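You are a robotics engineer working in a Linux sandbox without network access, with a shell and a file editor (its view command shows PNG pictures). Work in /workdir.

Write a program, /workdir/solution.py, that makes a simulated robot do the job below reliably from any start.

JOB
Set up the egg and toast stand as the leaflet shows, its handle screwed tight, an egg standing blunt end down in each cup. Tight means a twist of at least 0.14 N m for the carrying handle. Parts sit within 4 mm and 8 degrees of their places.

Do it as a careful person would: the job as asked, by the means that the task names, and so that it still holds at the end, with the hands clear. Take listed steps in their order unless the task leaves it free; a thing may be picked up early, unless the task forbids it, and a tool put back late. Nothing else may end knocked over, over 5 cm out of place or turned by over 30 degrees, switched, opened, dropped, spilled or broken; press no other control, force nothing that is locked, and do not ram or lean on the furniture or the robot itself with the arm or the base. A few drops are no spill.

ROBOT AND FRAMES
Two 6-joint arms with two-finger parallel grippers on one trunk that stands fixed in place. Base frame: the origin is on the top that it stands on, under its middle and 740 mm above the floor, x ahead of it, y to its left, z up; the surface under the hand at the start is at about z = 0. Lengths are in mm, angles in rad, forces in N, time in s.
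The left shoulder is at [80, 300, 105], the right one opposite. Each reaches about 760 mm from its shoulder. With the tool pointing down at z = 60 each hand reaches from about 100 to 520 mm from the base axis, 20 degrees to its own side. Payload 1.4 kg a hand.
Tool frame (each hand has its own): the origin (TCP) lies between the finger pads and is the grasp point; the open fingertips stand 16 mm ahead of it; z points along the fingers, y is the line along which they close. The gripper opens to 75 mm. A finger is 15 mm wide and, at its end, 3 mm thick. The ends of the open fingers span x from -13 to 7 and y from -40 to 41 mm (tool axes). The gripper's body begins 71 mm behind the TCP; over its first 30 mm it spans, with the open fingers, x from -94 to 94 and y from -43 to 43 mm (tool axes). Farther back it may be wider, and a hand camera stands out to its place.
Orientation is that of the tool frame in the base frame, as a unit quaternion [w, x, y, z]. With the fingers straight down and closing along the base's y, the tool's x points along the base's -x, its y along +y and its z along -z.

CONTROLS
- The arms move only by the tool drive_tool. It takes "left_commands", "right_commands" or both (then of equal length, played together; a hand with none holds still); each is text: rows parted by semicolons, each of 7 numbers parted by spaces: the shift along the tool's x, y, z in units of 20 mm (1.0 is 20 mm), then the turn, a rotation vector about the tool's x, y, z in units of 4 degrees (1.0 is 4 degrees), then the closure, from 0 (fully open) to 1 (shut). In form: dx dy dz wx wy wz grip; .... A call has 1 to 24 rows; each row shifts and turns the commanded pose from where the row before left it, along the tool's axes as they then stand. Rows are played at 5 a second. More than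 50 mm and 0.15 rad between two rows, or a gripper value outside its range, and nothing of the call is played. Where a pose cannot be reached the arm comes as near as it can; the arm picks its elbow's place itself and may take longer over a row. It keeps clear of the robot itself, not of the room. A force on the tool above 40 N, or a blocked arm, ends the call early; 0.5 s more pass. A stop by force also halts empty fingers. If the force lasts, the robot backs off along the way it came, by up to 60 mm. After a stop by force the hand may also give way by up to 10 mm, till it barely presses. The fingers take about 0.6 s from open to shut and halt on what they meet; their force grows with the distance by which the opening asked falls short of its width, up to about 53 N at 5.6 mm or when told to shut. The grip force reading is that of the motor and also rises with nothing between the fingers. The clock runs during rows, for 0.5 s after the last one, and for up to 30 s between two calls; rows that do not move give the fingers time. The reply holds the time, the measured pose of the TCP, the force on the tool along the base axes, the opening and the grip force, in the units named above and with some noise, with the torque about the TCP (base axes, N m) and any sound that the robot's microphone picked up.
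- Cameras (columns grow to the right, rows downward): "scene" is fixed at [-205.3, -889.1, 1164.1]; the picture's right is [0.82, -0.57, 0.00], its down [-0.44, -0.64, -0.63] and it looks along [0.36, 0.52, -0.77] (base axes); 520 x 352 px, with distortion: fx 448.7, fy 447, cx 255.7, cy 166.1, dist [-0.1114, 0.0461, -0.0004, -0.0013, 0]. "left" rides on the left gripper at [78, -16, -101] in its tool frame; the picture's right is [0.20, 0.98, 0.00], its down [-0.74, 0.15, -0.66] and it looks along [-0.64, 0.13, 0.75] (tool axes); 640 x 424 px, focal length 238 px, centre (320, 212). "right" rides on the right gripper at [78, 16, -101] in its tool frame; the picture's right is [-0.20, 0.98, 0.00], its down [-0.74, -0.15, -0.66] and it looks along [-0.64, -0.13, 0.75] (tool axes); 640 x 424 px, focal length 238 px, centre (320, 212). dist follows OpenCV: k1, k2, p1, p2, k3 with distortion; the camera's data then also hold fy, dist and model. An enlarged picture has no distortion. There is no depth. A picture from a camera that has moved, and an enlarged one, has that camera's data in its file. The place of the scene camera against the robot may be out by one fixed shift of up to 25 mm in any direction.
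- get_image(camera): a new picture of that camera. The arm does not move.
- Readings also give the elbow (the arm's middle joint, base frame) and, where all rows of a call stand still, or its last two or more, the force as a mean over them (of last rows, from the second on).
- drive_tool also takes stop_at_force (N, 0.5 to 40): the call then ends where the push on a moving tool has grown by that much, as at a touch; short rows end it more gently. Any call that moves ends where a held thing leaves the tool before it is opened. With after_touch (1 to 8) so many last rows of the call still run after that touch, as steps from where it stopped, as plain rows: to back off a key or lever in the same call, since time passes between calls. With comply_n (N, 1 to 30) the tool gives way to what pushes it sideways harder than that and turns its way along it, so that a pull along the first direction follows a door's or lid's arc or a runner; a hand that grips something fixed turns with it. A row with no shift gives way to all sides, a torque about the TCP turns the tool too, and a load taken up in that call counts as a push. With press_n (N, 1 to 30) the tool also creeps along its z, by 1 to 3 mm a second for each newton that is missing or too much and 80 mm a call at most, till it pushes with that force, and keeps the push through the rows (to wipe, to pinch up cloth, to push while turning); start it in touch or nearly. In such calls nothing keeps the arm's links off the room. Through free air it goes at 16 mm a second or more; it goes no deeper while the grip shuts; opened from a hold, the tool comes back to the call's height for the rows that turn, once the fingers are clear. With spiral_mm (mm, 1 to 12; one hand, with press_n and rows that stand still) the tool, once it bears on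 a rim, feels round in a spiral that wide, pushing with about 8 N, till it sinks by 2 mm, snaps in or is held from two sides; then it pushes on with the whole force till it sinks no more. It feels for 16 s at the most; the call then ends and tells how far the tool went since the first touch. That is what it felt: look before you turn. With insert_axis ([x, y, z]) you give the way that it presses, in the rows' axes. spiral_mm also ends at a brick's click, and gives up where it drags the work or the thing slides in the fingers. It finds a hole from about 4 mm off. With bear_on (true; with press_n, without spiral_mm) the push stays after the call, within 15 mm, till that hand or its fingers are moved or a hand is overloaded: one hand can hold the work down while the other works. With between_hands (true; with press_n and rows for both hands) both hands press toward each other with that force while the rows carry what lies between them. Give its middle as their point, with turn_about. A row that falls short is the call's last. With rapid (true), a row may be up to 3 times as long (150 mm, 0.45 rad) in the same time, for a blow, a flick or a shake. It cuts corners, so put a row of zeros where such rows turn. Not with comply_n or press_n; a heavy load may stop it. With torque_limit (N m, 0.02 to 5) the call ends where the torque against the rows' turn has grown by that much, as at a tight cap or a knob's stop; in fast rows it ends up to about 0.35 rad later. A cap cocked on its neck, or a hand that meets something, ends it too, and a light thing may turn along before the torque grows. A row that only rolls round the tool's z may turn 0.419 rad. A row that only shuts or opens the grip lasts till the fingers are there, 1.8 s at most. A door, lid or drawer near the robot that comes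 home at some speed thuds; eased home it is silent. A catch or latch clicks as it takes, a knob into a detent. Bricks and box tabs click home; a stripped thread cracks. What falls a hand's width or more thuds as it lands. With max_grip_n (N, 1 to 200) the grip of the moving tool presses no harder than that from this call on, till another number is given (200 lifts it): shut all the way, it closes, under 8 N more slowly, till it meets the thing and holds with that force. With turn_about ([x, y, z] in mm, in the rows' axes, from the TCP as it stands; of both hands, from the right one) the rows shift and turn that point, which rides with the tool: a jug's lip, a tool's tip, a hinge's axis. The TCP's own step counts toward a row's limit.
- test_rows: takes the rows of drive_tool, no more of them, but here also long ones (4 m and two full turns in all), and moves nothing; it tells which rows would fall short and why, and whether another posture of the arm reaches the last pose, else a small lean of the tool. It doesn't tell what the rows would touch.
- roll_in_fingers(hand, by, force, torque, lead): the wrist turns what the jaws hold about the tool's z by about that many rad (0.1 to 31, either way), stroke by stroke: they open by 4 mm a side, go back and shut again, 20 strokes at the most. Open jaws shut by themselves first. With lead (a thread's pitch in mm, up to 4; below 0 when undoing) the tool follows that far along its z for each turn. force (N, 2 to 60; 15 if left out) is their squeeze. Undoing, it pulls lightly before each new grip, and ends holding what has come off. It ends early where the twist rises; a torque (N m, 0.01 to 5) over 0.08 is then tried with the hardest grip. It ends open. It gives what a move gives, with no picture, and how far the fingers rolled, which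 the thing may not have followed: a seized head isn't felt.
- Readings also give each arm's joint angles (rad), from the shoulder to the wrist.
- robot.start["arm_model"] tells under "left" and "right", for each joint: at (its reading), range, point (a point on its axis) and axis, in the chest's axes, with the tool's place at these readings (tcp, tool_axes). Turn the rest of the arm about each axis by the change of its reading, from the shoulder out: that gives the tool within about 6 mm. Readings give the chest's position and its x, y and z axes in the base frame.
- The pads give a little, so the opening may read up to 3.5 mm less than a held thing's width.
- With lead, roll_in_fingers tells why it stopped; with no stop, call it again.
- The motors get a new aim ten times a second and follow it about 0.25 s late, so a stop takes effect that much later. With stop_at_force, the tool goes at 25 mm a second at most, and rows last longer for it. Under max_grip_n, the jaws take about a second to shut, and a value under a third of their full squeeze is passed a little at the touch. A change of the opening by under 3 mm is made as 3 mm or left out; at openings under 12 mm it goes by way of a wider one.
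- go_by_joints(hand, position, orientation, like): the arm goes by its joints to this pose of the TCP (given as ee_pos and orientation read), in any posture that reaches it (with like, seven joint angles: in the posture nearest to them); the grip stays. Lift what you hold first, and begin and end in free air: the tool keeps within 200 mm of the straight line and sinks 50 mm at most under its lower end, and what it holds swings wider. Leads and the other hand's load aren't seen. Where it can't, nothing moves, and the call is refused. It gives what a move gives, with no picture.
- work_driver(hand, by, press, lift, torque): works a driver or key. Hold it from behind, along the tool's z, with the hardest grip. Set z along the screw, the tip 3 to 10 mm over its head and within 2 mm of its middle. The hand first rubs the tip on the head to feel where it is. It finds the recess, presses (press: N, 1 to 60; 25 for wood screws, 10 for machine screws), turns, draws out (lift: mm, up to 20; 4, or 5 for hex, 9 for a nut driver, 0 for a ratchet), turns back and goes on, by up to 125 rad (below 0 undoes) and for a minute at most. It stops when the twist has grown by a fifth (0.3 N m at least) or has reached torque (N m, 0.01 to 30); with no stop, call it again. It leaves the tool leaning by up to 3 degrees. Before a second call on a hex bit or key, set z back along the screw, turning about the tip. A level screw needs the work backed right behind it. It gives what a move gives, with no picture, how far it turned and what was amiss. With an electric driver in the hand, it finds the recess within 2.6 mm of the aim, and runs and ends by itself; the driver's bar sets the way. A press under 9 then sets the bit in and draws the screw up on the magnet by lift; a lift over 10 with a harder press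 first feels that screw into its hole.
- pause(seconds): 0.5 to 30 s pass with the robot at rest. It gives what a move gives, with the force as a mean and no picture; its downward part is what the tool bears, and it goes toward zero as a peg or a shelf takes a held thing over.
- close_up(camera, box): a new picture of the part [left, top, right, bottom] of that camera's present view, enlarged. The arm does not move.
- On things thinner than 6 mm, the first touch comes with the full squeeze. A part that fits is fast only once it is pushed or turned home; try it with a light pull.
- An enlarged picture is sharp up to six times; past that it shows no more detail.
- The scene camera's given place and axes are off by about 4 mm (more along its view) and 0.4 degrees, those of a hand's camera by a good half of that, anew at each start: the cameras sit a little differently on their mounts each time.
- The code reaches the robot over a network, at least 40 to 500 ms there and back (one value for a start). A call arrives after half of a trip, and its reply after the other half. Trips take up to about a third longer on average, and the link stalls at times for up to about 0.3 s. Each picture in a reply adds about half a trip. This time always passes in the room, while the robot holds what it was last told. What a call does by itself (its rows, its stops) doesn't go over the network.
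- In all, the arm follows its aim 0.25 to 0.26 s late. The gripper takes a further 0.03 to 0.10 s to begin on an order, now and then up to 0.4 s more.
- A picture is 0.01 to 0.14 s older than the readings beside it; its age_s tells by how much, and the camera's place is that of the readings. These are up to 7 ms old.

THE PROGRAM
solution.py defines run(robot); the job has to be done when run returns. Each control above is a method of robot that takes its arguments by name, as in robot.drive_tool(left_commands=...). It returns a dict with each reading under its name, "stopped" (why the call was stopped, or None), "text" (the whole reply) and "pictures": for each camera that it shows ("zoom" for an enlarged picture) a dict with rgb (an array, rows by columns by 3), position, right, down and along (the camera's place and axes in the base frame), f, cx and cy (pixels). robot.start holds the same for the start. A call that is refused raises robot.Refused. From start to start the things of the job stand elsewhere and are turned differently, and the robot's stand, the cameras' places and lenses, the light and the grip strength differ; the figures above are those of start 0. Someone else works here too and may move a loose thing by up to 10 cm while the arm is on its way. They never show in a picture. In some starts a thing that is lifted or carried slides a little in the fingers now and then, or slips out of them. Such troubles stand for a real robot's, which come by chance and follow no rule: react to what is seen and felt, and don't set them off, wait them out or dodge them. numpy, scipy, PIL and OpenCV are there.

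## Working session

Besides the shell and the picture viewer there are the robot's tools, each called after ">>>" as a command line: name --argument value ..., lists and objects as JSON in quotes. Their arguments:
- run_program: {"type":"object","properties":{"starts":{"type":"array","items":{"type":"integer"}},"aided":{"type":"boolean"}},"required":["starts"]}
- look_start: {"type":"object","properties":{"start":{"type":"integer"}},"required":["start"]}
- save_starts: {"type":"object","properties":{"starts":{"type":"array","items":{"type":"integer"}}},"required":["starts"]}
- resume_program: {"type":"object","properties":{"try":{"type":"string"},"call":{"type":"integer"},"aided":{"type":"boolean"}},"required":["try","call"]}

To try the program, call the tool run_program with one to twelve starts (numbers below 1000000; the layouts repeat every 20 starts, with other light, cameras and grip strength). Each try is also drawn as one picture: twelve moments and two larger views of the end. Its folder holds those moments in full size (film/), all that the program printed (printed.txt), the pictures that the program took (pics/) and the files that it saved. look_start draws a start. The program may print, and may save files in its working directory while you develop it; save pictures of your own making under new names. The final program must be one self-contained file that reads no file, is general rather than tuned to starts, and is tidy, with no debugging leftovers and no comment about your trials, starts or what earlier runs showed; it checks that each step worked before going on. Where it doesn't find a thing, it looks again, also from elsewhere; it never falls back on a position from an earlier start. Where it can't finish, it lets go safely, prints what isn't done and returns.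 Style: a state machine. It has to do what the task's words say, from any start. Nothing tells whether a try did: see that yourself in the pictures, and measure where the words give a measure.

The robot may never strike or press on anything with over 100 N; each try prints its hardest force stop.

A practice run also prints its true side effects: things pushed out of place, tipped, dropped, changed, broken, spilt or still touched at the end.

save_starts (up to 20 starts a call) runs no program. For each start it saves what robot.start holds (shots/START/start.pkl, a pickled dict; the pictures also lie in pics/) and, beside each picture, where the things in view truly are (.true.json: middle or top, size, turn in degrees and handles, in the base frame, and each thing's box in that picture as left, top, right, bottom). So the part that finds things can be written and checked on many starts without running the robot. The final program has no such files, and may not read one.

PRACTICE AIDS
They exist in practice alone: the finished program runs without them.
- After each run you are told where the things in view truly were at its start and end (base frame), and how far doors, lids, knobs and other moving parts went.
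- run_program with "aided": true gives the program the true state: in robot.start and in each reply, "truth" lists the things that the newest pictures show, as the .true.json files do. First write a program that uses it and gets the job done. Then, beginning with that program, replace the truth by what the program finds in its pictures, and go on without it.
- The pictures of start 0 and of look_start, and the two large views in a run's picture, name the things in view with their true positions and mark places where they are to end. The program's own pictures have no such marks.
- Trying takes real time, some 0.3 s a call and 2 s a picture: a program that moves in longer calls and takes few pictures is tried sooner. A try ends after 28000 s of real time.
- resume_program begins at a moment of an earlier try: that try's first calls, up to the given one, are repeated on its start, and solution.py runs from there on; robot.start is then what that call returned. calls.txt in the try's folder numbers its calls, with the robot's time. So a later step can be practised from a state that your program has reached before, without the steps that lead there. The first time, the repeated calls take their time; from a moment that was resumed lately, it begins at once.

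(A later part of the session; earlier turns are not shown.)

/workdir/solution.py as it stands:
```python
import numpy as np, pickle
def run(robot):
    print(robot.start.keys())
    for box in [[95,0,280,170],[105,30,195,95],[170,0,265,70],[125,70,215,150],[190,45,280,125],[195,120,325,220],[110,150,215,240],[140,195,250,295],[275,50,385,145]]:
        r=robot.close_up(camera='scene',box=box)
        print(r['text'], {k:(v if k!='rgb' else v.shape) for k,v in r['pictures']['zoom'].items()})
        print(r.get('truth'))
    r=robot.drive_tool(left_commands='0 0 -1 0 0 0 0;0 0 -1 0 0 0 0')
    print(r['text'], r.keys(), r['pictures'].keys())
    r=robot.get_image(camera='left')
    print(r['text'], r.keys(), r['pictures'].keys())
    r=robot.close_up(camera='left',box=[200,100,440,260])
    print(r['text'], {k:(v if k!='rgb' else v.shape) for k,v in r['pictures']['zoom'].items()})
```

View /workdir/v/a.png

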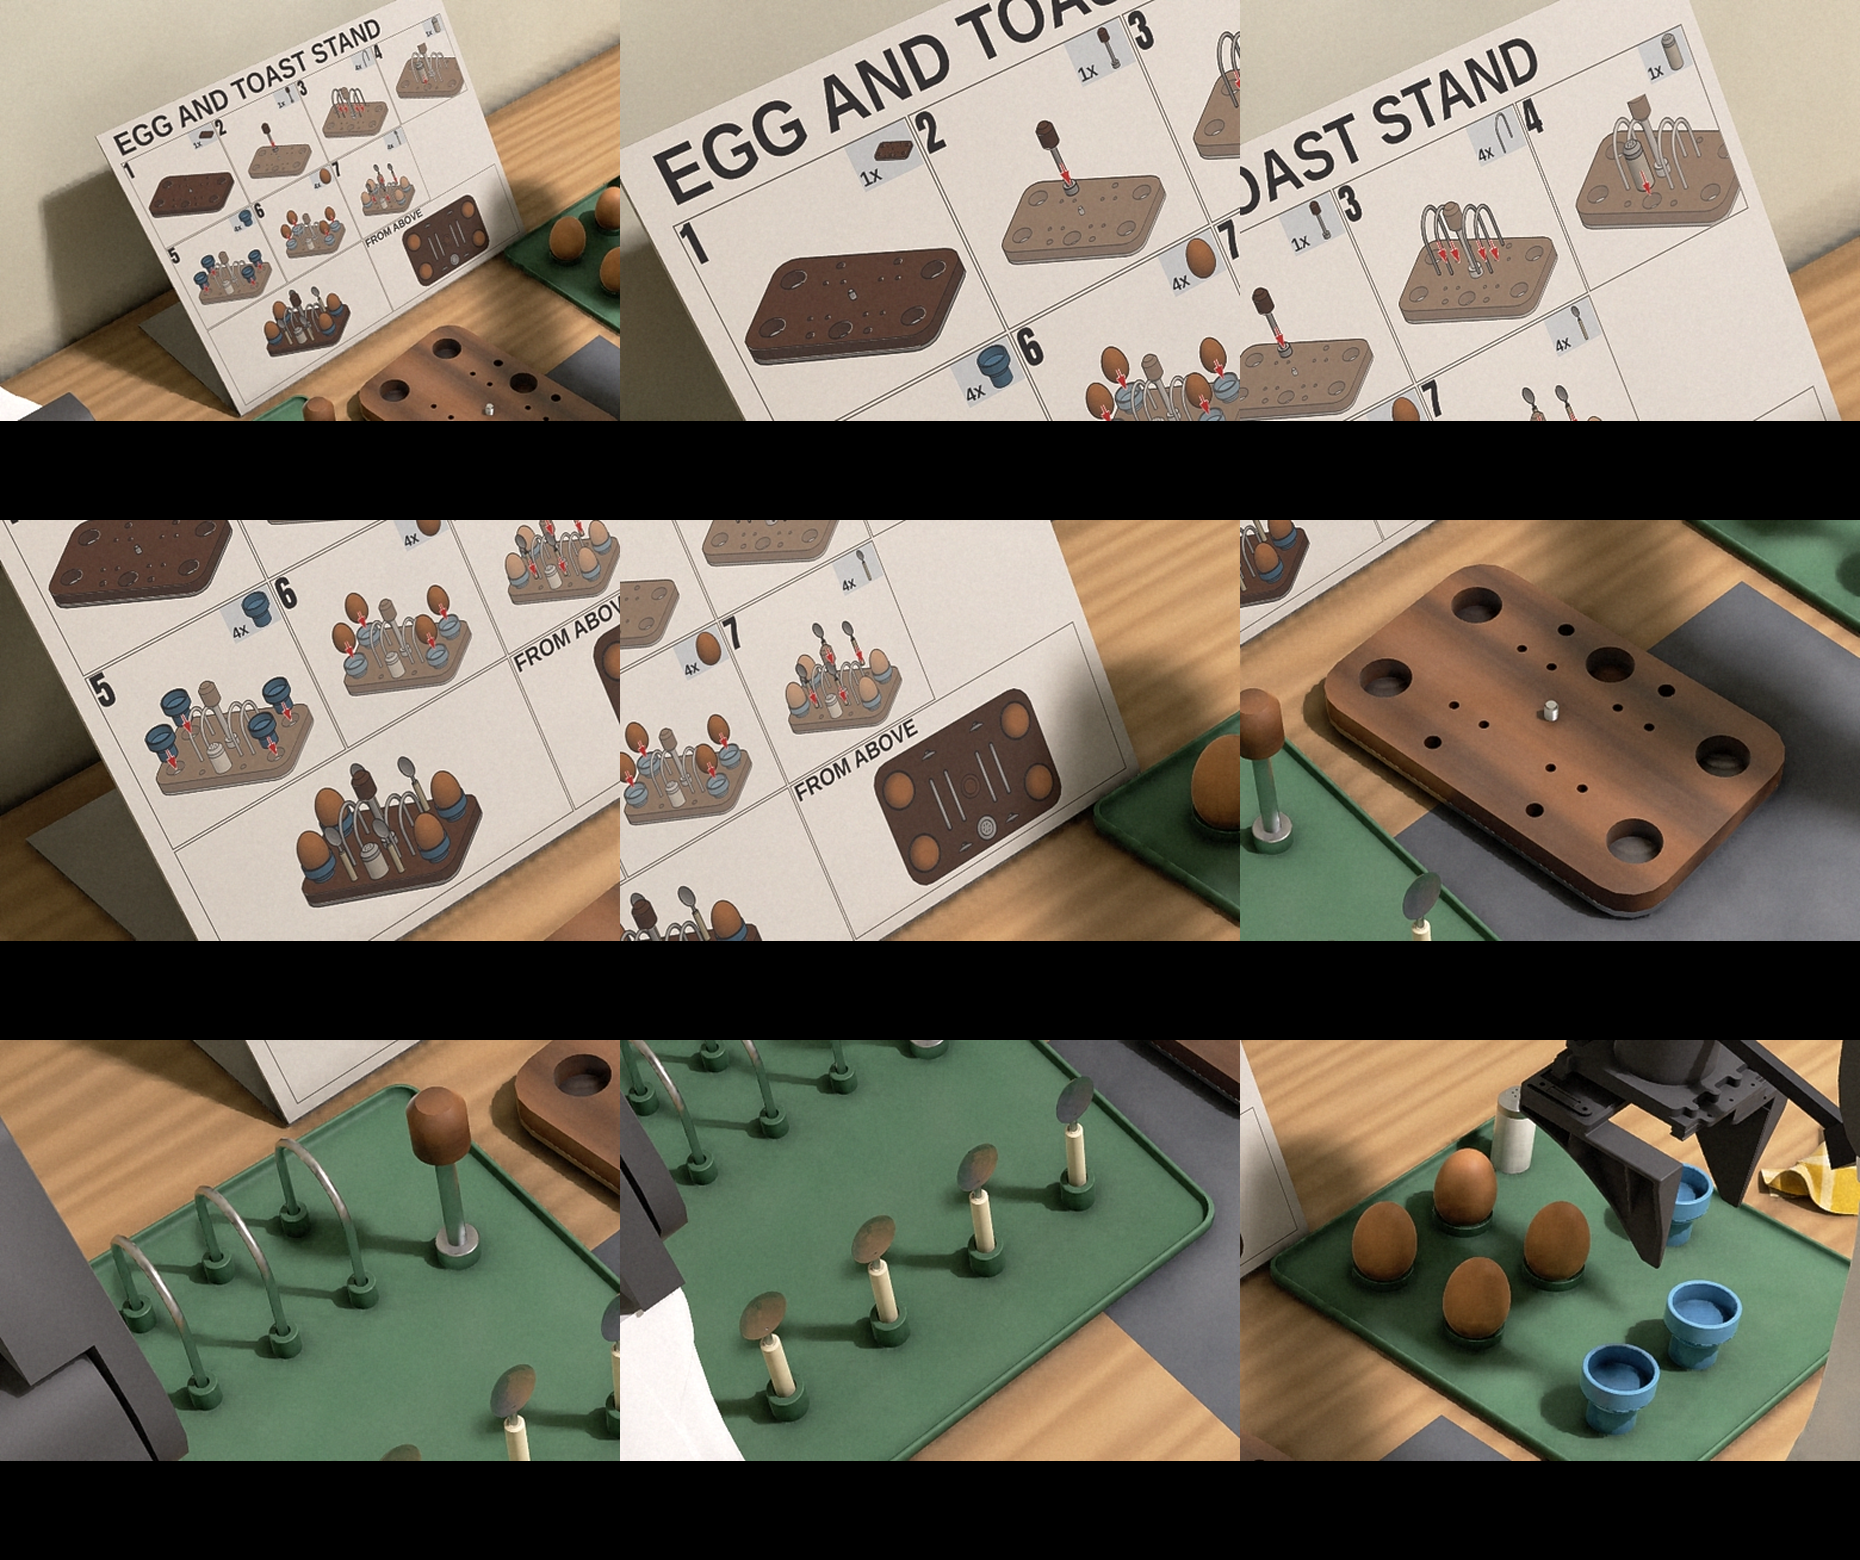

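View /workdir/runs/002_start4/film.png

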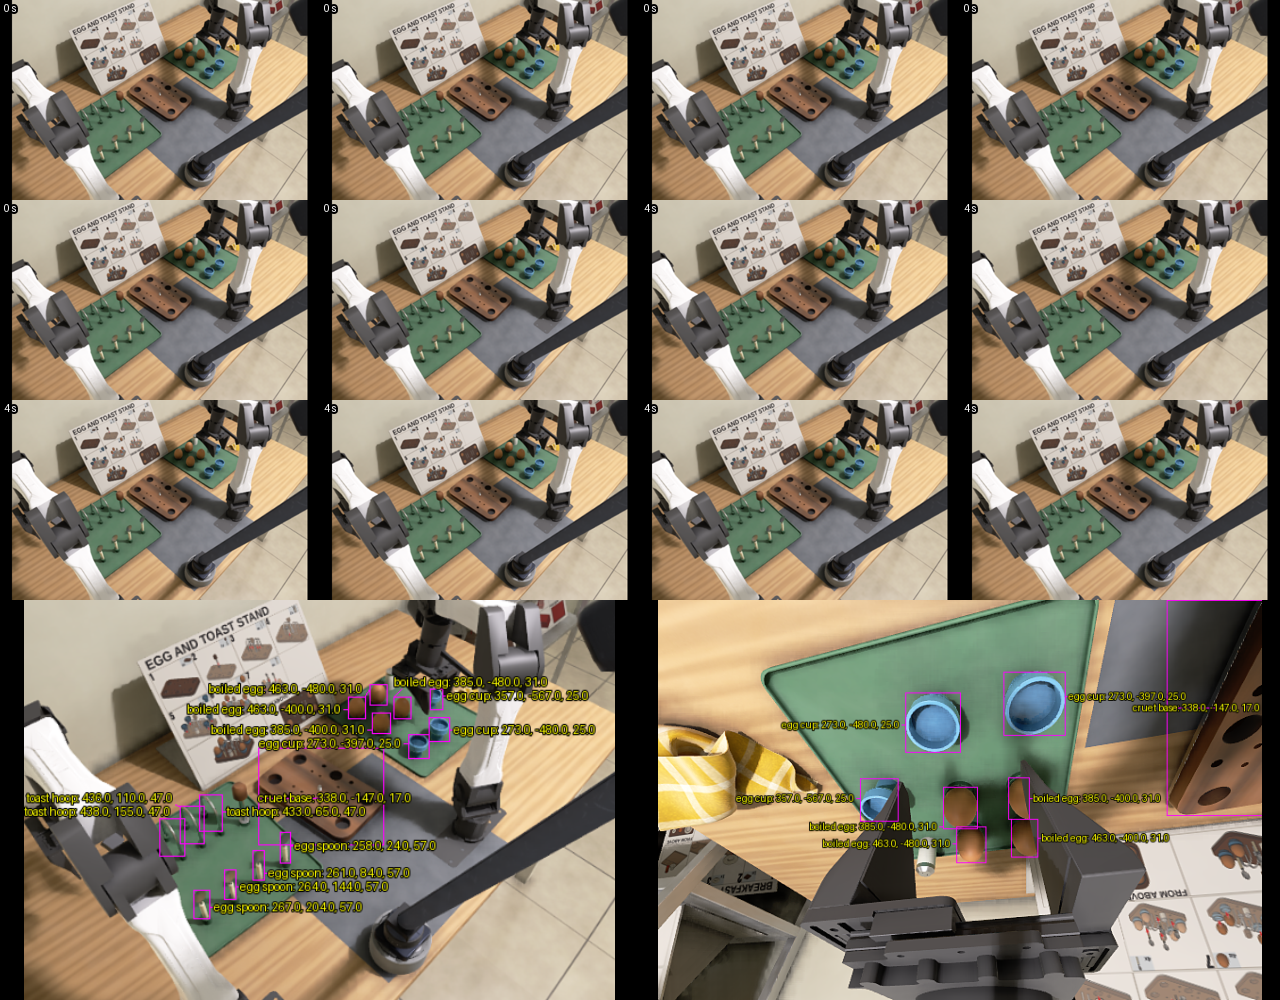

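```bash
mkdir -p /workdir/src /workdir/exp /workdir/tools; cd /workdir
cat > exp/core0.py <<'EOF'
import math, pickle
import numpy as np, cv2
from scipy.spatial.transform import Rotation as Rot
SIDE={'left':1.0,'right':-1.0}
def rotv(v): return cv2.Rodrigues(np.asarray(v,float))[0]
def vrot(R): return Rot.from_matrix(R).as_rotvec()
def rx(a): return rotv([a,0,0])
def ry(a): return rotv([0,a,0])
def rz(a): return rotv([0,0,a])
def pose(R=None,p=(0,0,0)):
    T=np.eye(4)
    if R is not None: T[:3,:3]=R
    T[:3,3]=p; return T
def inv(T): return pose(T[:3,:3].T,-T[:3,:3].T@T[:3,3])
def app(T,P): return np.asarray(P,float)@T[:3,:3].T+T[:3,3]
DOWN=np.diag([-1.,1,-1])
# canonical joints: yaw, shoulder, elbow, pitch, side, roll
LO=np.array([-2.58,-1.535,0.035,-1.535,-1.535,-2.059]); HI=np.array([2.58,2.059,3.054,1.535,1.535,2.059])
FA=math.hypot(245,60); FB=math.atan2(60,245)
def canon(hand,j):
    s=SIDE[hand]
    return np.array([-s*j[0],j[1],j[3],j[4],-s*(j[5]-math.pi/2),-s*j[6]])
def frames(hand,q):
    A=pose(rz(q[0]),[60,300*SIDE[hand],105]); B=A@pose(ry(q[1]),[20,0,0]); C=B@pose(ry(q[2]),[0,0,264])
    D=C@pose(ry(q[3]),[-60,0,245]); E=D@pose(rx(q[4]),[0,0,74]); F=E@pose(rz(q[5])); G=F@pose(None,[44.5,0,166.1])
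    return A,B,C,D,E,F,G
def fk(hand,q): return frames(hand,q)[-1]
def ik(hand,T):
    w=app(T,[-44.5,0,-166.1])-[60,300*SIDE[hand],105]
    q0=math.atan2(w[1],w[0]); R=rz(-q0)@T[:3,:3]
    q4=-math.asin(np.clip(R[1,2],-1,1)); s=math.atan2(R[0,2],R[2,2])%(2*math.pi); q5=math.atan2(R[1,0],R[1,1])
    r=math.hypot(w[0],w[1])-20-74*math.sin(s); z=w[2]-74*math.cos(s)
    c=(r*r+z*z-264**2-FA**2)/(2*264*FA)
    if abs(c)>1: return None
    e=math.acos(c); q1=math.atan2(r,z)-math.atan2(FA*math.sin(e),264+FA*c); q2=e+FB
    return np.array([q0,q1,q2,s-q1-q2,q4,q5])
def margin(hand,T):
    q=ik(hand,T)
    return -1 if q is None else min((q-LO).min(),(HI-q).min(),q[2]-FB-0.2)
def tool(p,az=0,tilt=0,roll=0):
    az,tilt,roll=np.radians([az,tilt,roll])
    return pose(rz(az)@ry(-tilt)@DOWN@rz(roll),p)
def read(r,hand):
    w,x,y,z=r[hand+'_orientation']
    return pose(Rot.from_quat([x,y,z,w]).as_matrix(),r[hand+'_ee_pos'])
np.set_printoptions(precision=2,suppress=True,linewidth=170)
class Bot:
    def __init__(s,robot):
        s.robot=robot; s.r=robot.start; s.cmd={h:read(s.r,h) for h in SIDE}; s.grip={h:0. for h in SIDE}; s.log=[]; s.n=0
    def T(s,h): return read(s.r,h)
    def q(s,h): return canon(h,s.r[h+'_joint angles'])
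    def call(s,name,**kw):
        r=getattr(s.robot,name)(**kw); s.n+=1
        if 'left_ee_pos' in r: s.r=r
        s.log.append(dict(n=s.n,name=name,kw=kw,cmd={h:s.cmd[h].copy() for h in SIDE},state={k:v for k,v in s.r.items() if k!='pictures'},truth=r.get('truth'),pics={c:{k:v for k,v in p.items() if k!='rgb'} for c,p in r['pictures'].items()}))
        return r
    def rows(s,h,Ts,**kw):
        for i in range(0,len(Ts),24):
            out=[]
            for T in Ts[i:i+24]:
                D=inv(s.cmd[h])@T; s.cmd[h]=T
                out.append(' '.join('%.5f'%v for v in [*D[:3,3]/20,*np.degrees(vrot(D[:3,:3]))/4,s.grip[h]]))
            r=s.call('drive_tool',**{h+'_commands':';'.join(out)},**kw)
            ex=[l for l in r['text'].split('\n') if not l.startswith(('left_','right_','chest','time')) and 'joints allow' not in l]
            if ex or r['stopped']: print('  !',s.n,r['stopped'],ex)
            if r['stopped']: break
        return r
    def line(s,h,T,step=20,**kw):
        A=s.cmd[h]; w=vrot(A[:3,:3].T@T[:3,:3]); d=T[:3,3]-A[:3,3]
        n=max(1,math.ceil(max(np.linalg.norm(d)/step,np.linalg.norm(w)/0.1)))
        return s.rows(h,[pose(A[:3,:3]@rotv(w*k/n),A[:3,3]+d*k/n) for k in range(1,n+1)],**kw)
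    def joint(s,h,T,**kw):
        a,b=ik(h,s.cmd[h]),ik(h,T); assert margin(h,T)>0,(margin(h,T),b)
        n=1
        while True:
            Ts=[fk(h,a+(b-a)*k/n) for k in range(n+1)]
            if all(np.linalg.norm(U[:3,3]-V[:3,3])<35 and np.linalg.norm(vrot(U[:3,:3].T@V[:3,:3]))<0.13 for U,V in zip(Ts,Ts[1:])): break
            n+=1
        return s.rows(h,Ts[1:],**kw)
    def pic(s,c,box=None):
        r=s.call('get_image',camera=c) if box is None else s.call('close_up',camera=c,box=[int(round(v)) for v in box])
        s.truth=r.get('truth')
        return r['pictures'][c if box is None else 'zoom']
    def scene_at(s,P,half=120):
        c=s.scene if hasattr(s,'scene') else s.robot.start['pictures']['scene']; d=np.asarray(P)-c['position']; z=d@c['along']
        u=c['cx']+c['f']*(d@c['right'])/z; v=c['cy']+c['f']*(d@c['down'])/z; k=c['f']*half/z
        return s.pic('scene',[max(0,u-k),max(0,v-k),min(520,u+k),min(352,v+k)])
    def show(s,h,tag=''):
        T=s.T(h); C=s.cmd[h]
        print(s.n,tag,'t%.1f'%s.r['time'],'p',T[:3,3],'err',T[:3,3]-C[:3,3],'dq',(1000*(s.q(h)-ik(h,C))).round(0),'F',s.r[h+'_force'],'gap',s.r[h+'_finger_gap'],s.r[h+'_grasp_force'])
    def save(s): pickle.dump(s.log,open('log.pkl','wb'))
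def run(robot):
    b=Bot(robot)
    try: main(b)
    finally: b.save()
EOF
python3 - <<'EOF'
import sys; sys.path.insert(0,'exp')
from core0 import *
for i in range(0,20,4):
    d=pickle.load(open(f'shots/{i}/start.pkl','rb'))
    for h in SIDE:
        m=d['arm_model'][h]; q=canon(h,m['at']); T=fk(h,q)
        print(h,T[:3,3]-m['tcp']-[0,0,105],np.degrees(vrot(np.array(m['tool_axes'])@T[:3,:3])),ik(h,T)-q)
for tilt in (0,10,20,30,40,50,60):
    print(tilt,[ (z,[max([r for r in range(100,800,5) if margin('right',tool([60+r,-300,z],0,tilt,roll))>0.03] or [0]) for roll in (0,90)]) for z in (40,80,110,140,170,200)])
EOF
cat > exp/e1.py <<'EOF'
def main(b):
    h='right'
    b.show(h,'start')
    for i in range(2): b.rows(h,[b.cmd[h]]); b.show(h,'zero')
    b.joint(h,tool([290,-400,170],-20,10)); b.show(h,'up')
    b.joint(h,tool([330,-150,120],30,10)); b.show(h,'over')
    for i in range(2): b.rows(h,[b.cmd[h]]); b.show(h,'zero')
    b.call('pause',seconds=3); b.show(h,'pause')
    for ax in range(3):
        for sg,n in ((1,8),(-1,10)):
            for i in range(n):
                T=b.cmd[h].copy(); T[ax,3]+=sg*1.0; b.rows(h,[T]); b.show(h,'ax%d %+d'%(ax,sg))
    rng=np.random.default_rng(0)
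    k=0
    while k<24:
        T=tool([338+rng.uniform(-90,40),-160+rng.uniform(-60,40),rng.uniform(110,190)],rng.uniform(-60,110),rng.uniform(0,35))
        T=T@pose(rz(rng.uniform(-3,3)))
        if margin(h,T)<0.1: continue
        c=app(inv(T),[338,-147,22])-[78,16,-101]
        if c@[-0.74,-0.15,-0.66]/np.linalg.norm(c)>-0.1 or c@[-0.64,-0.13,0.75]/np.linalg.norm(c)<0.9: continue
        b.joint(h,T); b.show(h,'view'); b.pic(h); k+=1
    b.joint(h,tool([290,-400,170],-20,10))
    b.scene_at([338,-147,22],110)
EOF
cat exp/core0.py exp/e1.py > solution.py
```

```text
left [-0.5   0.02  0.14] [-0.01 -0.    0.  ] [ 0.  0. -0.  0. -0.  0.]
right [-0.5  -0.02  0.17] [-0.   -0.01 -0.01] [-0.  0. -0.  0.  0.  0.]
left [-0.43 -0.06  0.21] [ 0.   -0.01  0.01] [ 0. -0.  0. -0. -0.  0.]
right [-0.54  0.01  0.18] [-0.    0.    0.01] [ 0. -0.  0. -0. -0.  0.]
left [-0.48 -0.02  0.15] [-0. -0.  0.] [ 0.  0.  0. -0.  0.  0.]
right [-0.55 -0.02  0.22] [-0.    0.   -0.01] [-0. -0.  0. -0.  0. -0.]
left [-0.51 -0.03  0.16] [ 0.    0.01 -0.  ] [ 0.  0.  0. -0.  0.  0.]
right [-0.52 -0.02  0.21] [-0. -0. -0.] [ 0. -0. -0.  0. -0. -0.]
left [-0.49  0.01  0.18] [-0.  0. -0.] [ 0.  0. -0.  0. -0.  0.]
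right [-0.54 -0.02  0.2 ] [ 0.   -0.   -0.01] [ 0. -0.  0. -0.  0.  0.]
0 [(40, [450, 495]), (80, [420, 465]), (110, [390, 435]), (140, [350, 390]), (170, [260, 300]), (200, [0, 0])]
10 [(40, [495, 540]), (80, [480, 525]), (110, [460, 510]), (140, [435, 480]), (170, [395, 445]), (200, [330, 390])]
20 [(40, [540, 585]), (80, [525, 570]), (110, [510, 555]), (140, [490, 540]), (170, [470, 520]), (200, [435, 495])]
30 [(40, [585, 630]), (80, [570, 615]), (110, [555, 600]), (140, [540, 585]), (170, [520, 570]), (200, [495, 550])]
40 [(40, [630, 670]), (80, [615, 660]), (110, [600, 645]), (140, [585, 635]), (170, [570, 620]), (200, [550, 600])]
50 [(40, [670, 705]), (80, [660, 695]), (110, [650, 685]), (140, [635, 675]), (170, [620, 665]), (200, [600, 650])]
60 [(40, [705, 735]), (80, [700, 730]), (110, [690, 720]), (140, [680, 710]), (170, [665, 700]), (200, [650, 690])]
```

>>> run_program --starts '[4]' --aided true

```text
start 4: the program ran to its end; ended at 158 s after 112 calls; force stops 0; side effects: none; picture: runs/003_start4/film.png
truly, at the start (base frame, mm): cruet base middle [338.0, -147.0, 17.0], turned 5.0 degrees; toast hoop middle [440.0, 200.0, 47.0], turned -93.0 degrees; egg cup middle [273.0, -397.0, 25.0], turned -90.0 degrees; boiled egg middle [463.0, -400.0, 31.0], turned -90.0 degrees; egg spoon middle [267.0, 204.0, 57.0], turned -93.0 degrees; toast hoop middle [438.0, 155.0, 47.0], turned -93.0 degrees; egg cup middle [273.0, -480.0, 25.0], turned -90.0 degrees; boiled egg middle [385.0, -400.0, 31.0], turned -90.0 degrees; egg spoon middle [264.0, 144.0, 57.0], turned -93.0 degrees; toast hoop middle [436.0, 110.0, 47.0], turned -93.0 degrees; boiled egg middle [463.0, -480.0, 31.0], turned -90.0 degrees; egg spoon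 middle [261.0, 84.0, 57.0], turned -93.0 degrees; toast hoop middle [433.0, 65.0, 47.0], turned -93.0 degrees; egg cup middle [357.0, -567.0, 25.0], turned -90.0 degrees; boiled egg middle [385.0, -480.0, 31.0], turned -90.0 degrees; egg spoon middle [258.0, 24.0, 57.0], turned -93.0 degrees
truly, at the end (base frame, mm): cruet base middle [338.0, -147.0, 17.0], turned 5.0 degrees; toast hoop middle [440.0, 200.0, 47.0], turned -93.0 degrees; egg cup middle [273.0, -397.0, 25.0], turned -90.0 degrees; boiled egg middle [463.0, -400.0, 31.0], turned -90.0 degrees; egg spoon middle [267.0, 204.0, 57.0], turned -93.0 degrees; toast hoop middle [438.0, 155.0, 47.0], turned -93.0 degrees; egg cup middle [273.0, -480.0, 25.0], turned -90.0 degrees; boiled egg middle [385.0, -400.0, 31.0], turned -90.0 degrees; egg spoon middle [264.0, 144.0, 57.0], turned -93.0 degrees; toast hoop middle [436.0, 110.0, 47.0], turned -93.0 degrees; boiled egg middle [463.0, -480.0, 31.0], turned -90.0 degrees; egg spoon middle [261.0, 84.0, 57.0], turned -93.0 degrees; toast hoop middle [433.0, 65.0, 47.0], turned -93.0 degrees; egg cup middle [357.0, -567.0, 25.0], turned -90.0 degrees; boiled egg middle [385.0, -480.0, 31.0], turned -90.0 degrees; egg spoon middle [258.0, 24.0, 57.0], turned -93.0 degrees
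3.34] dq [  6. -12.  -4.  11.  15.  -4.] F [0.5, 0.8, 1.2] gap 75.0 0.2
73 view t89.8 p [ 293.8 -175.6  183.9] err [ 1.04  1.37 -3.38] dq [ -7.   8.   5.  -8. -10.   4.] F [2.8, 1.5, 1.3] gap 75.0 0.1
75 view t95.2 p [ 300.3 -130.1  116.3] err [-0.55 -1.1   2.85] dq [ 4. -9. -7.  9. 10. -8.] F [-1.7, -0.4, 0.5] gap 75.0 0.2
77 view t96.8 p [ 252.3 -179.6  117.3] err [3.01 3.9  1.01] dq [ 8.  3. -6. -9. -3. 16.] F [3.3, 0.2, 1.0] gap 75.0 0.1
79 view t99.2 p [ 299.6 -129.   154.7] err [ 0.18 -0.03 -0.21] dq [ -3. -11.  14. -12.  -6.   6.] F [-3.5, -3.0, -3.4] gap 75.0 0.0
81 view t102.2 p [ 272.2 -182.9  115. ] err [ 1.16 -1.71 -0.03] dq [-5.  8. -7.  8.  7.  1.] F [2.7, 2.2, 0.4] gap 75.0 0.1
83 view t106.5 p [ 268.9 -125.8  168.4] err [-2.88 -2.1  -5.67] dq [-1.  4. 12.  7. -3. -3.] F [0.3, -0.8, -1.8] gap 75.0 0.0
85 view t111.7 p [ 294.3 -179.4  152.8] err [-0.8  -1.14 -0.51] dq [ -8. -13.  10.  -9.  -7.   2.] F [-2.6, -3.0, -1.8] gap 75.0 0.1
87 view t116.7 p [ 298.2 -162.6  118.5] err [-4.89 -1.23 -1.32] dq [  8. -11.  13.   6.  14.  -3.] F [-2.1, 0.2, 0.8] gap 75.0 0.0
89 view t118.9 p [ 362.6 -159.3  111.8] err [-1.98  2.37 -1.42] dq [  5.   6.  -1.   5. -11.  -5.] F [1.6, 0.7, 0.5] gap 75.0 0.1
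91 view t124.5 p [ 339.9 -186.4  123.7] err [ 1.4   0.8  -0.33] dq [-5.  2. -1. -7. -5. 10.] F [-0.8, -0.3, -0.1] gap 75.0 0.1
93 view t126.7 p [ 314.6 -178.3  116.4] err [-0.98 -0.97  3.15] dq [ -2. -20.   2.   6.  -9.  -7.] F [-0.1, -0.6, 1.3] gap 75.0 0.0
95 view t130.8 p [ 259.6 -222.1  131.5] err [-0.72 -2.59 -4.33] dq [  2.   1.  14.  -8.  14. -11.] F [0.8, 1.9, -1.5] gap 75.0 0.1
97 view t132.6 p [ 328.6 -146.4  118.9] err [-6.75 -2.45  0.11] dq [ -1. -13.  13.  15.  -6.  -4.] F [-3.1, -2.4, -1.7] gap 75.0 0.0
99 view t135.4 p [ 311.6 -140.6  126.3] err [-2.18 -2.15 -1.07] dq [ -4. -17.  24. -13.  -6.   7.] F [-2.7, -3.8, -2.2] gap 75.0 0.0
101 view t137.2 p [ 260.4 -141.7  176.4] err [3.63 0.97 0.7 ] dq [-4.  4. -6. -8. 11.  8.] F [1.3, 2.1, 1.1] gap 75.0 0.1
103 view t139.0 p [ 319.7 -182.3  159.7] err [-0.88 -1.03 -0.21] dq [ 4.  3. -1.  9. 13.  1.] F [1.8, 2.3, 1.6] gap 75.0 0.1
105 view t144.5 p [ 302.5 -141.8  149.8] err [-2.66  0.84 -0.28] dq [ 3. -9. 11. -6. -7. -8.] F [-2.3, -0.9, -2.2] gap 75.0 0.1
107 view t148.9 p [ 287.  -196.9  161.7] err [-0.85 -0.04 -0.36] dq [-5.  7. -8. 13. -9.  9.] F [2.5, 1.9, 1.5] gap 75.0 0.1
109 view t152.1 p [ 265.  -210.4  153.3] err [1.15 1.96 0.56] dq [-4.  6. -8. -5. -5.  2.] F [1.6, 2.5, 1.8] gap 75.0 0.1
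```

```bash
cd /workdir; ls runs; ls runs/003*; cut -c1-150 runs/003*/printed.txt | head -64
```

```text
002_start4
003_start4
calls.txt
film
film.png
log.pkl
pics
printed.txt
solution.py
0 start t0.0 p [ 281.6 -453.   123.9] err [0. 0. 0.] dq [-1. -3.  2.  1. -0.  0.] F [0.2, 1.1, -0.3] gap 75.0 0.1
1 zero t0.9 p [ 281.6 -453.   123.9] err [0. 0. 0.] dq [-1. -1.  2.  1. -0.  0.] F [1.2, 0.2, 0.5] gap 75.0 0.1
2 zero t1.8 p [ 281.6 -453.   123.9] err [0. 0. 0.] dq [-1. -1.  2.  1. -0.  0.] F [-0.3, -0.4, 0.1] gap 75.0 0.0
3 up t3.2 p [ 291.5 -402.5  166.8] err [ 1.5 -2.5 -3.2] dq [ -1.   3.   9. -13.   6.  -6.] F [1.2, -0.7, -0.5] gap 75.0 0.0
4 over t5.7 p [ 325.5 -153.8  121.6] err [-4.5 -3.8  1.6] dq [ -9. -14.  11.  14. -11. -13.] F [-2.0, -1.2, -1.7] gap 75.0 0.1
5 zero t6.6 p [ 325.3 -153.5  121.7] err [-4.7 -3.5  1.7] dq [ -9. -14.  11.  14. -11. -11.] F [-2.2, -3.2, -0.5] gap 75.0 0.0
6 zero t7.5 p [ 325.3 -153.5  121.7] err [-4.7 -3.5  1.7] dq [ -9. -14.  11.  14. -11. -11.] F [-2.0, -2.1, 0.4] gap 75.0 0.1
7 pause t11.2 p [ 325.3 -153.5  121.7] err [-4.7 -3.5  1.7] dq [ -7. -14.  11.  14. -11. -11.] F [-1.9, -1.4, -0.8] gap 75.0 0.1
8 ax0 +1 t12.1 p [ 326.  -153.1  121.4] err [-5.  -3.1  1.4] dq [ -5. -15.  12.  15. -11.  -9.] F [-2.4, -1.9, -1.1] gap 75.0 0.1
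9 ax0 +1 t13.0 p [ 327.  -152.9  121. ] err [-5.  -2.9  1. ] dq [ -6. -14.  12.  13. -11.  -8.] F [-2.3, -1.4, 0.0] gap 75.0 0.1
10 ax0 +1 t13.9 p [ 327.6 -152.7  120. ] err [-5.4 -2.7 -0. ] dq [ -4. -12.  14.  11. -10.  -6.] F [-1.7, -1.9, -1.8] gap 75.0 0.0
11 ax0 +1 t14.8 p [ 328.1 -152.3  120.1] err [-5.9 -2.3  0.1] dq [ -3. -14.  14.  10. -10.  -5.] F [-1.7, -0.9, -0.2] gap 75.0 0.0
12 ax0 +1 t15.7 p [ 330.2 -151.4  120.3] err [-4.8 -1.4  0.3] dq [ -1. -10.  11.  11. -10.  -3.] F [-2.1, -2.3, -1.6] gap 75.0 0.0
13 ax0 +1 t16.7 p [ 331.4 -150.7  120.3] err [-4.6 -0.7  0.3] dq [  0. -11.   8.  10. -10.  -2.] F [-1.2, -1.4, -1.5] gap 75.0 0.0
14 ax0 +1 t17.6 p [ 332.2 -150.3  120.7] err [-4.8 -0.3  0.7] dq [  1. -10.  11.  10.  -9.  -0.] F [-1.8, -1.4, -1.6] gap 75.0 0.0
15 ax0 +1 t18.5 p [ 333.7 -150.2  120.8] err [-4.3 -0.2  0.8] dq [  1. -10.   9.   9.  -9.   1.] F [-2.5, -0.8, -0.7] gap 75.0 0.1
16 ax0 -1 t19.4 p [ 333.5 -149.9  120.8] err [-3.5  0.1  0.8] dq [-1. -7.  5. 10. -9. -0.] F [-1.4, -0.5, -1.0] gap 75.0 0.3
17 ax0 -1 t20.3 p [ 333.5 -149.9  120.8] err [-2.5  0.1  0.8] dq [ -2.  -4.   1.  10. -10.  -2.] F [0.6, -0.8, -0.6] gap 75.0 0.1
18 ax0 -1 t21.2 p [ 333.3 -149.5  120.7] err [-1.7  0.5  0.7] dq [ -1.  -0.  -3.  10. -10.  -3.] F [-0.6, -0.1, -0.3] gap 75.0 0.3
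19 ax0 -1 t22.2 p [ 333.2 -149.4  120.7] err [-0.8  0.6  0.7] dq [ -3.   3.  -7.  10. -10.  -5.] F [0.7, 0.9, 0.4] gap 75.0 0.1
20 ax0 -1 t23.1 p [ 332.9 -149.3  120.6] err [-0.1  0.7  0.6] dq [ -2.   5.  -9.  11. -10.  -4.] F [2.3, 0.4, 0.8] gap 75.0 0.1
21 ax0 -1 t24.1 p [ 331.6 -149.9  119.4] err [-0.4  0.1 -0.6] dq [ -4.   8.  -8.  12. -11.  -6.] F [2.8, 0.5, 0.3] gap 75.0 0.1
22 ax0 -1 t24.9 p [ 330.5 -149.7  118.5] err [-0.5  0.3 -1.5] dq [ -3.  11.  -7.  12. -11.  -4.] F [1.7, 1.6, 0.7] gap 75.0 0.1
23 ax0 -1 t25.8 p [ 330.2 -149.9  118.5] err [ 0.2  0.1 -1.5] dq [ -5.  14.  -9.  13. -11.  -6.] F [3.1, 0.2, 0.8] gap 75.0 0.0
24 ax0 -1 t26.7 p [ 329.6 -150.2  118.3] err [ 0.6 -0.2 -1.7] dq [ -6.  15. -10.  13. -11.  -7.] F [2.3, 1.2, 0.6] gap 75.0 0.0
25 ax0 -1 t27.6 p [ 327.9 -150.6  118.7] err [-0.1 -0.6 -1.3] dq [ -7.  11.  -7.  12. -12.  -6.] F [2.9, 1.2, 0.6] gap 75.0 0.1
26 ax1 +1 t28.5 p [ 326.8 -148.9  118.7] err [-1.2  0.1 -1.3] dq [ -4.   9.  -5.  11. -12.  -6.] F [1.6, 1.1, 0.6] gap 75.0 0.0
27 ax1 +1 t29.5 p [ 326.5 -148.5  118.7] err [-1.5 -0.5 -1.3] dq [ -5.   8.  -3.  11. -13.  -5.] F [3.0, 0.5, 0.7] gap 75.0 0.1
28 ax1 +1 t30.4 p [ 326.3 -147.4  118.6] err [-1.7 -0.4 -1.4] dq [ -4.   6.  -1.  11. -13.  -5.] F [0.5, -0.4, 0.0] gap 75.0 0.0
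29 ax1 +1 t31.4 p [ 325.5 -146.4  118.4] err [-2.5 -0.4 -1.6] dq [ -4.   4.   2.  11. -13.  -5.] F [1.5, 0.2, -0.7] gap 75.0 0.0
30 ax1 +1 t32.3 p [ 325.3 -146.   118.4] err [-2.7 -1.  -1.6] dq [ -4.   2.   4.  10. -14.  -6.] F [0.7, -0.8, 0.3] gap 75.0 0.1
31 ax1 +1 t33.2 p [ 324.5 -144.9  118.5] err [-3.5 -0.9 -1.5] dq [ -3.  -0.   6.  10. -14.  -5.] F [-1.0, 0.2, -0.8] gap 75.0 0.0
32 ax1 +1 t34.1 p [ 323.8 -144.   118.6] err [-4.2 -1.  -1.4] dq [ -3.  -2.   8.  10. -15.  -4.] F [0.3, -0.8, -1.8] gap 75.0 0.1
33 ax1 +1 t35.0 p [ 323.5 -143.3  118.5] err [-4.5 -1.3 -1.5] dq [ -3.  -4.  11.   9. -15.  -6.] F [-0.5, -1.1, -0.5] gap 75.0 0.0
34 ax1 -1 t35.9 p [ 323.5 -143.4  118.5] err [-4.5 -0.4 -1.5] dq [ -1.  -2.   8.  10. -15.  -3.] F [-0.5, -0.8, -0.8] gap 75.0 0.1
35 ax1 -1 t36.8 p [ 323.7 -143.6  118.5] err [-4.3  0.4 -1.5] dq [  0.  -0.   6.  10. -14.  -0.] F [-0.2, -0.7, -1.1] gap 75.0 0.0
36 ax1 -1 t37.7 p [ 323.8 -143.9  118.7] err [-4.2  1.1 -1.3] dq [  3.   2.   4.  10. -14.   2.] F [1.3, -0.5, -0.3] gap 75.0 0.1
37 ax1 -1 t38.6 p [ 324.2 -144.5  118.8] err [-3.8  1.5 -1.2] dq [  2.   4.   2.  11. -13.   5.] F [2.7, 2.1, 0.9] gap 75.0 0.1
38 ax1 -1 t39.6 p [ 324.3 -144.7  118.7] err [-3.7  2.3 -1.3] dq [  5.   6.  -1.  11. -13.   7.] F [1.2, 0.5, -0.1] gap 75.0 0.1
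39 ax1 -1 t40.5 p [ 325.  -145.8  118.6] err [-3.   2.2 -1.4] dq [  4.   8.  -3.  11. -13.   5.] F [2.2, 1.6, 0.4] gap 75.0 0.1
40 ax1 -1 t41.4 p [ 325.  -145.9  118.6] err [-3.   3.1 -1.4] dq [  6.   9.  -5.  11. -12.   8.] F [1.7, 1.4, 0.1] gap 75.0 0.0
41 ax1 -1 t42.3 p [ 325.7 -147.3  118.7] err [-2.3  2.7 -1.3] dq [  4.   9.  -7.  12. -12.   8.] F [1.6, 2.1, 0.8] gap 75.0 0.0
42 ax1 -1 t43.2 p [ 325.8 -147.8  118.9] err [-2.2  3.2 -1.1] dq [  5.  11.  -7.  12. -11.   8.] F [2.4, 1.7, 0.8] gap 75.0 0.1
43 ax1 -1 t44.1 p [ 326.1 -148.3  118.9] err [-1.9  3.7 -1.1] dq [  6.  13.  -9.  12. -11.   9.] F [2.1, 1.9, 0.6] gap 75.0 0.0
44 ax2 +1 t45.0 p [ 326.1 -148.3  118.9] err [-1.9  3.7 -2.1] dq [  6.  13.  -5.   8. -11.   9.] F [1.6, 2.3, 1.3] gap 75.0 0.1
45 ax2 +1 t45.9 p [ 326.5 -148.9  119. ] err [-1.5  3.1 -3. ] dq [  5.  11.  -1.   4. -11.   8.] F [-0.2, 1.0, -1.0] gap 75.0 0.1
46 ax2 +1 t46.8 p [ 326.5 -148.9  119.1] err [-1.5  3.1 -3.9] dq [  5.  11.   3.   0. -11.   8.] F [1.4, 1.6, 0.3] gap 75.0 0.0
47 ax2 +1 t47.7 p [ 326.5 -148.9  119.2] err [-1.5  3.1 -4.8] dq [  5.  11.   7.  -4. -11.   8.] F [0.6, 1.1, 0.4] gap 75.0 0.0
48 ax2 +1 t48.6 p [ 326.4 -149.   119.2] err [-1.6  3.  -5.8] dq [  5.  11.   9.  -6. -11.   8.] F [0.6, 1.2, -1.6] gap 75.0 0.1
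49 ax2 +1 t49.5 p [ 326.6 -149.2  119.8] err [-1.4  2.8 -6.2] dq [  3.  11.  11.  -9. -11.   6.] F [-1.8, 0.5, -1.9] gap 75.0 0.0
50 ax2 +1 t50.5 p [ 326.2 -149.3  121. ] err [-1.8  2.7 -6. ] dq [  3.  11.  12.  -7. -11.   6.] F [-0.1, 0.5, -1.6] gap 75.0 0.1
51 ax2 +1 t51.4 p [ 326.7 -149.2  122.8] err [-1.3  2.8 -5.2] dq [  3.  10.   9.  -6. -11.   6.] F [0.9, 1.5, 0.5] gap 75.0 0.0
52 ax2 -1 t52.3 p [ 326.7 -149.2  122.7] err [-1.3  2.8 -4.3] dq [  3.  10.   5.  -2. -11.   6.] F [0.9, 0.5, -0.3] gap 75.0 0.0
53 ax2 -1 t53.2 p [ 326.7 -149.2  122.7] err [-1.3  2.8 -3.3] dq [  3.  10.   1.   2. -11.   6.] F [1.2, 1.8, -0.8] gap 75.0 0.1
54 ax2 -1 t54.1 p [ 326.7 -149.2  122.6] err [-1.3  2.8 -2.4] dq [  3.  10.  -3.   6. -11.   6.] F [1.3, 0.3, 0.7] gap 75.0 0.1
55 ax2 -1 t55.0 p [ 326.7 -149.2  122.6] err [-1.3  2.8 -1.4] dq [  3.  10.  -7.   8. -11.   6.] F [1.4, 2.3, 0.7] gap 75.0 0.0
56 ax2 -1 t55.9 p [ 326.4 -149.3  122.1] err [-1.6  2.7 -0.9] dq [  5.  10.  -8.  12. -11.   6.] F [2.6, 1.9, 1.9] gap 75.0 0.0
57 ax2 -1 t56.8 p [ 325.9 -149.5  121.1] err [-2.1  2.5 -0.9] dq [  5.  10.  -6.  13. -11.   6.] F [3.0, 1.9, 2.2] gap 75.0 0.2
58 ax2 -1 t57.8 p [ 325.9 -149.5  120.7] err [-2.1  2.5 -0.3] dq [  5.  10.  -9.  15. -11.   6.] F [2.4, 1.0, 0.6] gap 75.0 0.0
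59 ax2 -1 t58.6 p [ 326.1 -149.5  119.4] err [-1.9  2.5 -0.6] dq [  5.  10.  -9.  14. -11.   6.] F [1.7, 1.7, 1.3] gap 75.0 0.1
60 ax2 -1 t59.6 p [ 326.1 -149.3  118.2] err [-1.9  2.7 -0.8] dq [  5.  10.  -8.  12. -11.   6.] F [1.5, 2.0, 0.6] gap 75.0 0.1
61 ax2 -1 t60.5 p [ 325.3 -149.8  116.4] err [-2.7  2.2 -1.6] dq [  3.   8.  -3.  11. -11.   6.] F [2.5, 2.2, 1.5] gap 75.0 0.0
62 view t64.6 p [ 329.5 -146.6  151.3] err [ 2.64  0.45 -2.19] dq [ 7.  9. -7. -8. 11. -1.] F [3.0, -0.5, 0.7] gap 75.0 0.1
65 view t72.5 p [ 336.7 -180.3  120.2] err [-0.8   0.81 -0.61] dq [-1.  9. -9. 11. -4. 10.] F [3.2, -0.4, 2.2] gap 75.0 0.0
```

```bash
cd /workdir; cat > tools/mont.py <<'EOF'
import sys,cv2,numpy as np,os
def mont(ims,out,cols=3,w=620,labels=None):
    h=int(w*424/640); rows=(len(ims)+cols-1)//cols
    C=np.zeros((rows*h,cols*w,3),np.uint8)
    for k,i in enumerate(ims):
        if i.ndim==2: i=cv2.cvtColor(i,cv2.COLOR_GRAY2BGR)
        s=min(h/i.shape[0],w/i.shape[1]); i=cv2.resize(i,(int(i.shape[1]*s),int(i.shape[0]*s)),interpolation=cv2.INTER_AREA if s<1 else cv2.INTER_CUBIC)
        if labels: cv2.putText(i,labels[k],(4,16),0,0.55,(0,0,0),3); cv2.putText(i,labels[k],(4,16),0,0.55,(0,255,255),1)
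        C[k//cols*h:k//cols*h+i.shape[0],k%cols*w:k%cols*w+i.shape[1]]=i
    cv2.imwrite(out,C)
if __name__=='__main__':
    fs=sys.argv[3:]
    mont([cv2.imread(f) for f in fs],'/workdir/v/a.png',int(sys.argv[1]),int(sys.argv[2]),[os.path.basename(f)[:-4] for f in fs])
EOF
ls runs/003*/pics/*.png | tail -3; python3 tools/mont.py 3 520 runs/003*/pics/0{63,66,76,80,90}_right.png runs/003*/pics/*zoom.png
```

```text
runs/003_start4/pics/130_right.png
runs/003_start4/pics/132_right.png
runs/003_start4/pics/135_zoom.png[ WARN:0@0.012] global loadsave.cpp:275 findDecoder imread_('runs/003*/pics/063_right.png'): can't open/read file: check file path/integrity
[ WARN:0@0.012] global loadsave.cpp:275 findDecoder imread_('runs/003*/pics/066_right.png'): can't open/read file: check file path/integrity
[ WARN:0@0.012] global loadsave.cpp:275 findDecoder imread_('runs/003*/pics/076_right.png'): can't open/read file: check file path/integrity
[ WARN:0@0.012] global loadsave.cpp:275 findDecoder imread_('runs/003*/pics/080_right.png'): can't open/read file: check file path/integrity
[ WARN:0@0.012] global loadsave.cpp:275 findDecoder imread_('runs/003*/pics/090_right.png'): can't open/read file: check file path/integrity
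Traceback (most recent call last):
  File "/workdir/tools/mont.py", line 13, in <module>
    mont([cv2.imread(f) for f in fs],'/workdir/v/a.png',int(sys.argv[1]),int(sys.argv[2]),[os.path.basename(f)[:-4] for f in fs])
    ~~~~^^^^^^^^^^^^^^^^^^^^^^^^^^^^^^^^^^^^^^^^^^^^^^^^^^^^^^^^^^^^^^^^^^^^^^^^^^^^^^^^^^^^^^^^^^^^^^^^^^^^^^^^^^^^^^^^^^^^^^^^^
  File "/workdir/tools/mont.py", line 6, in mont
    if i.ndim==2: i=cv2.cvtColor(i,cv2.COLOR_GRAY2BGR)
       ^^^^^^
AttributeError: 'NoneType' object has no attribute 'ndim'
```

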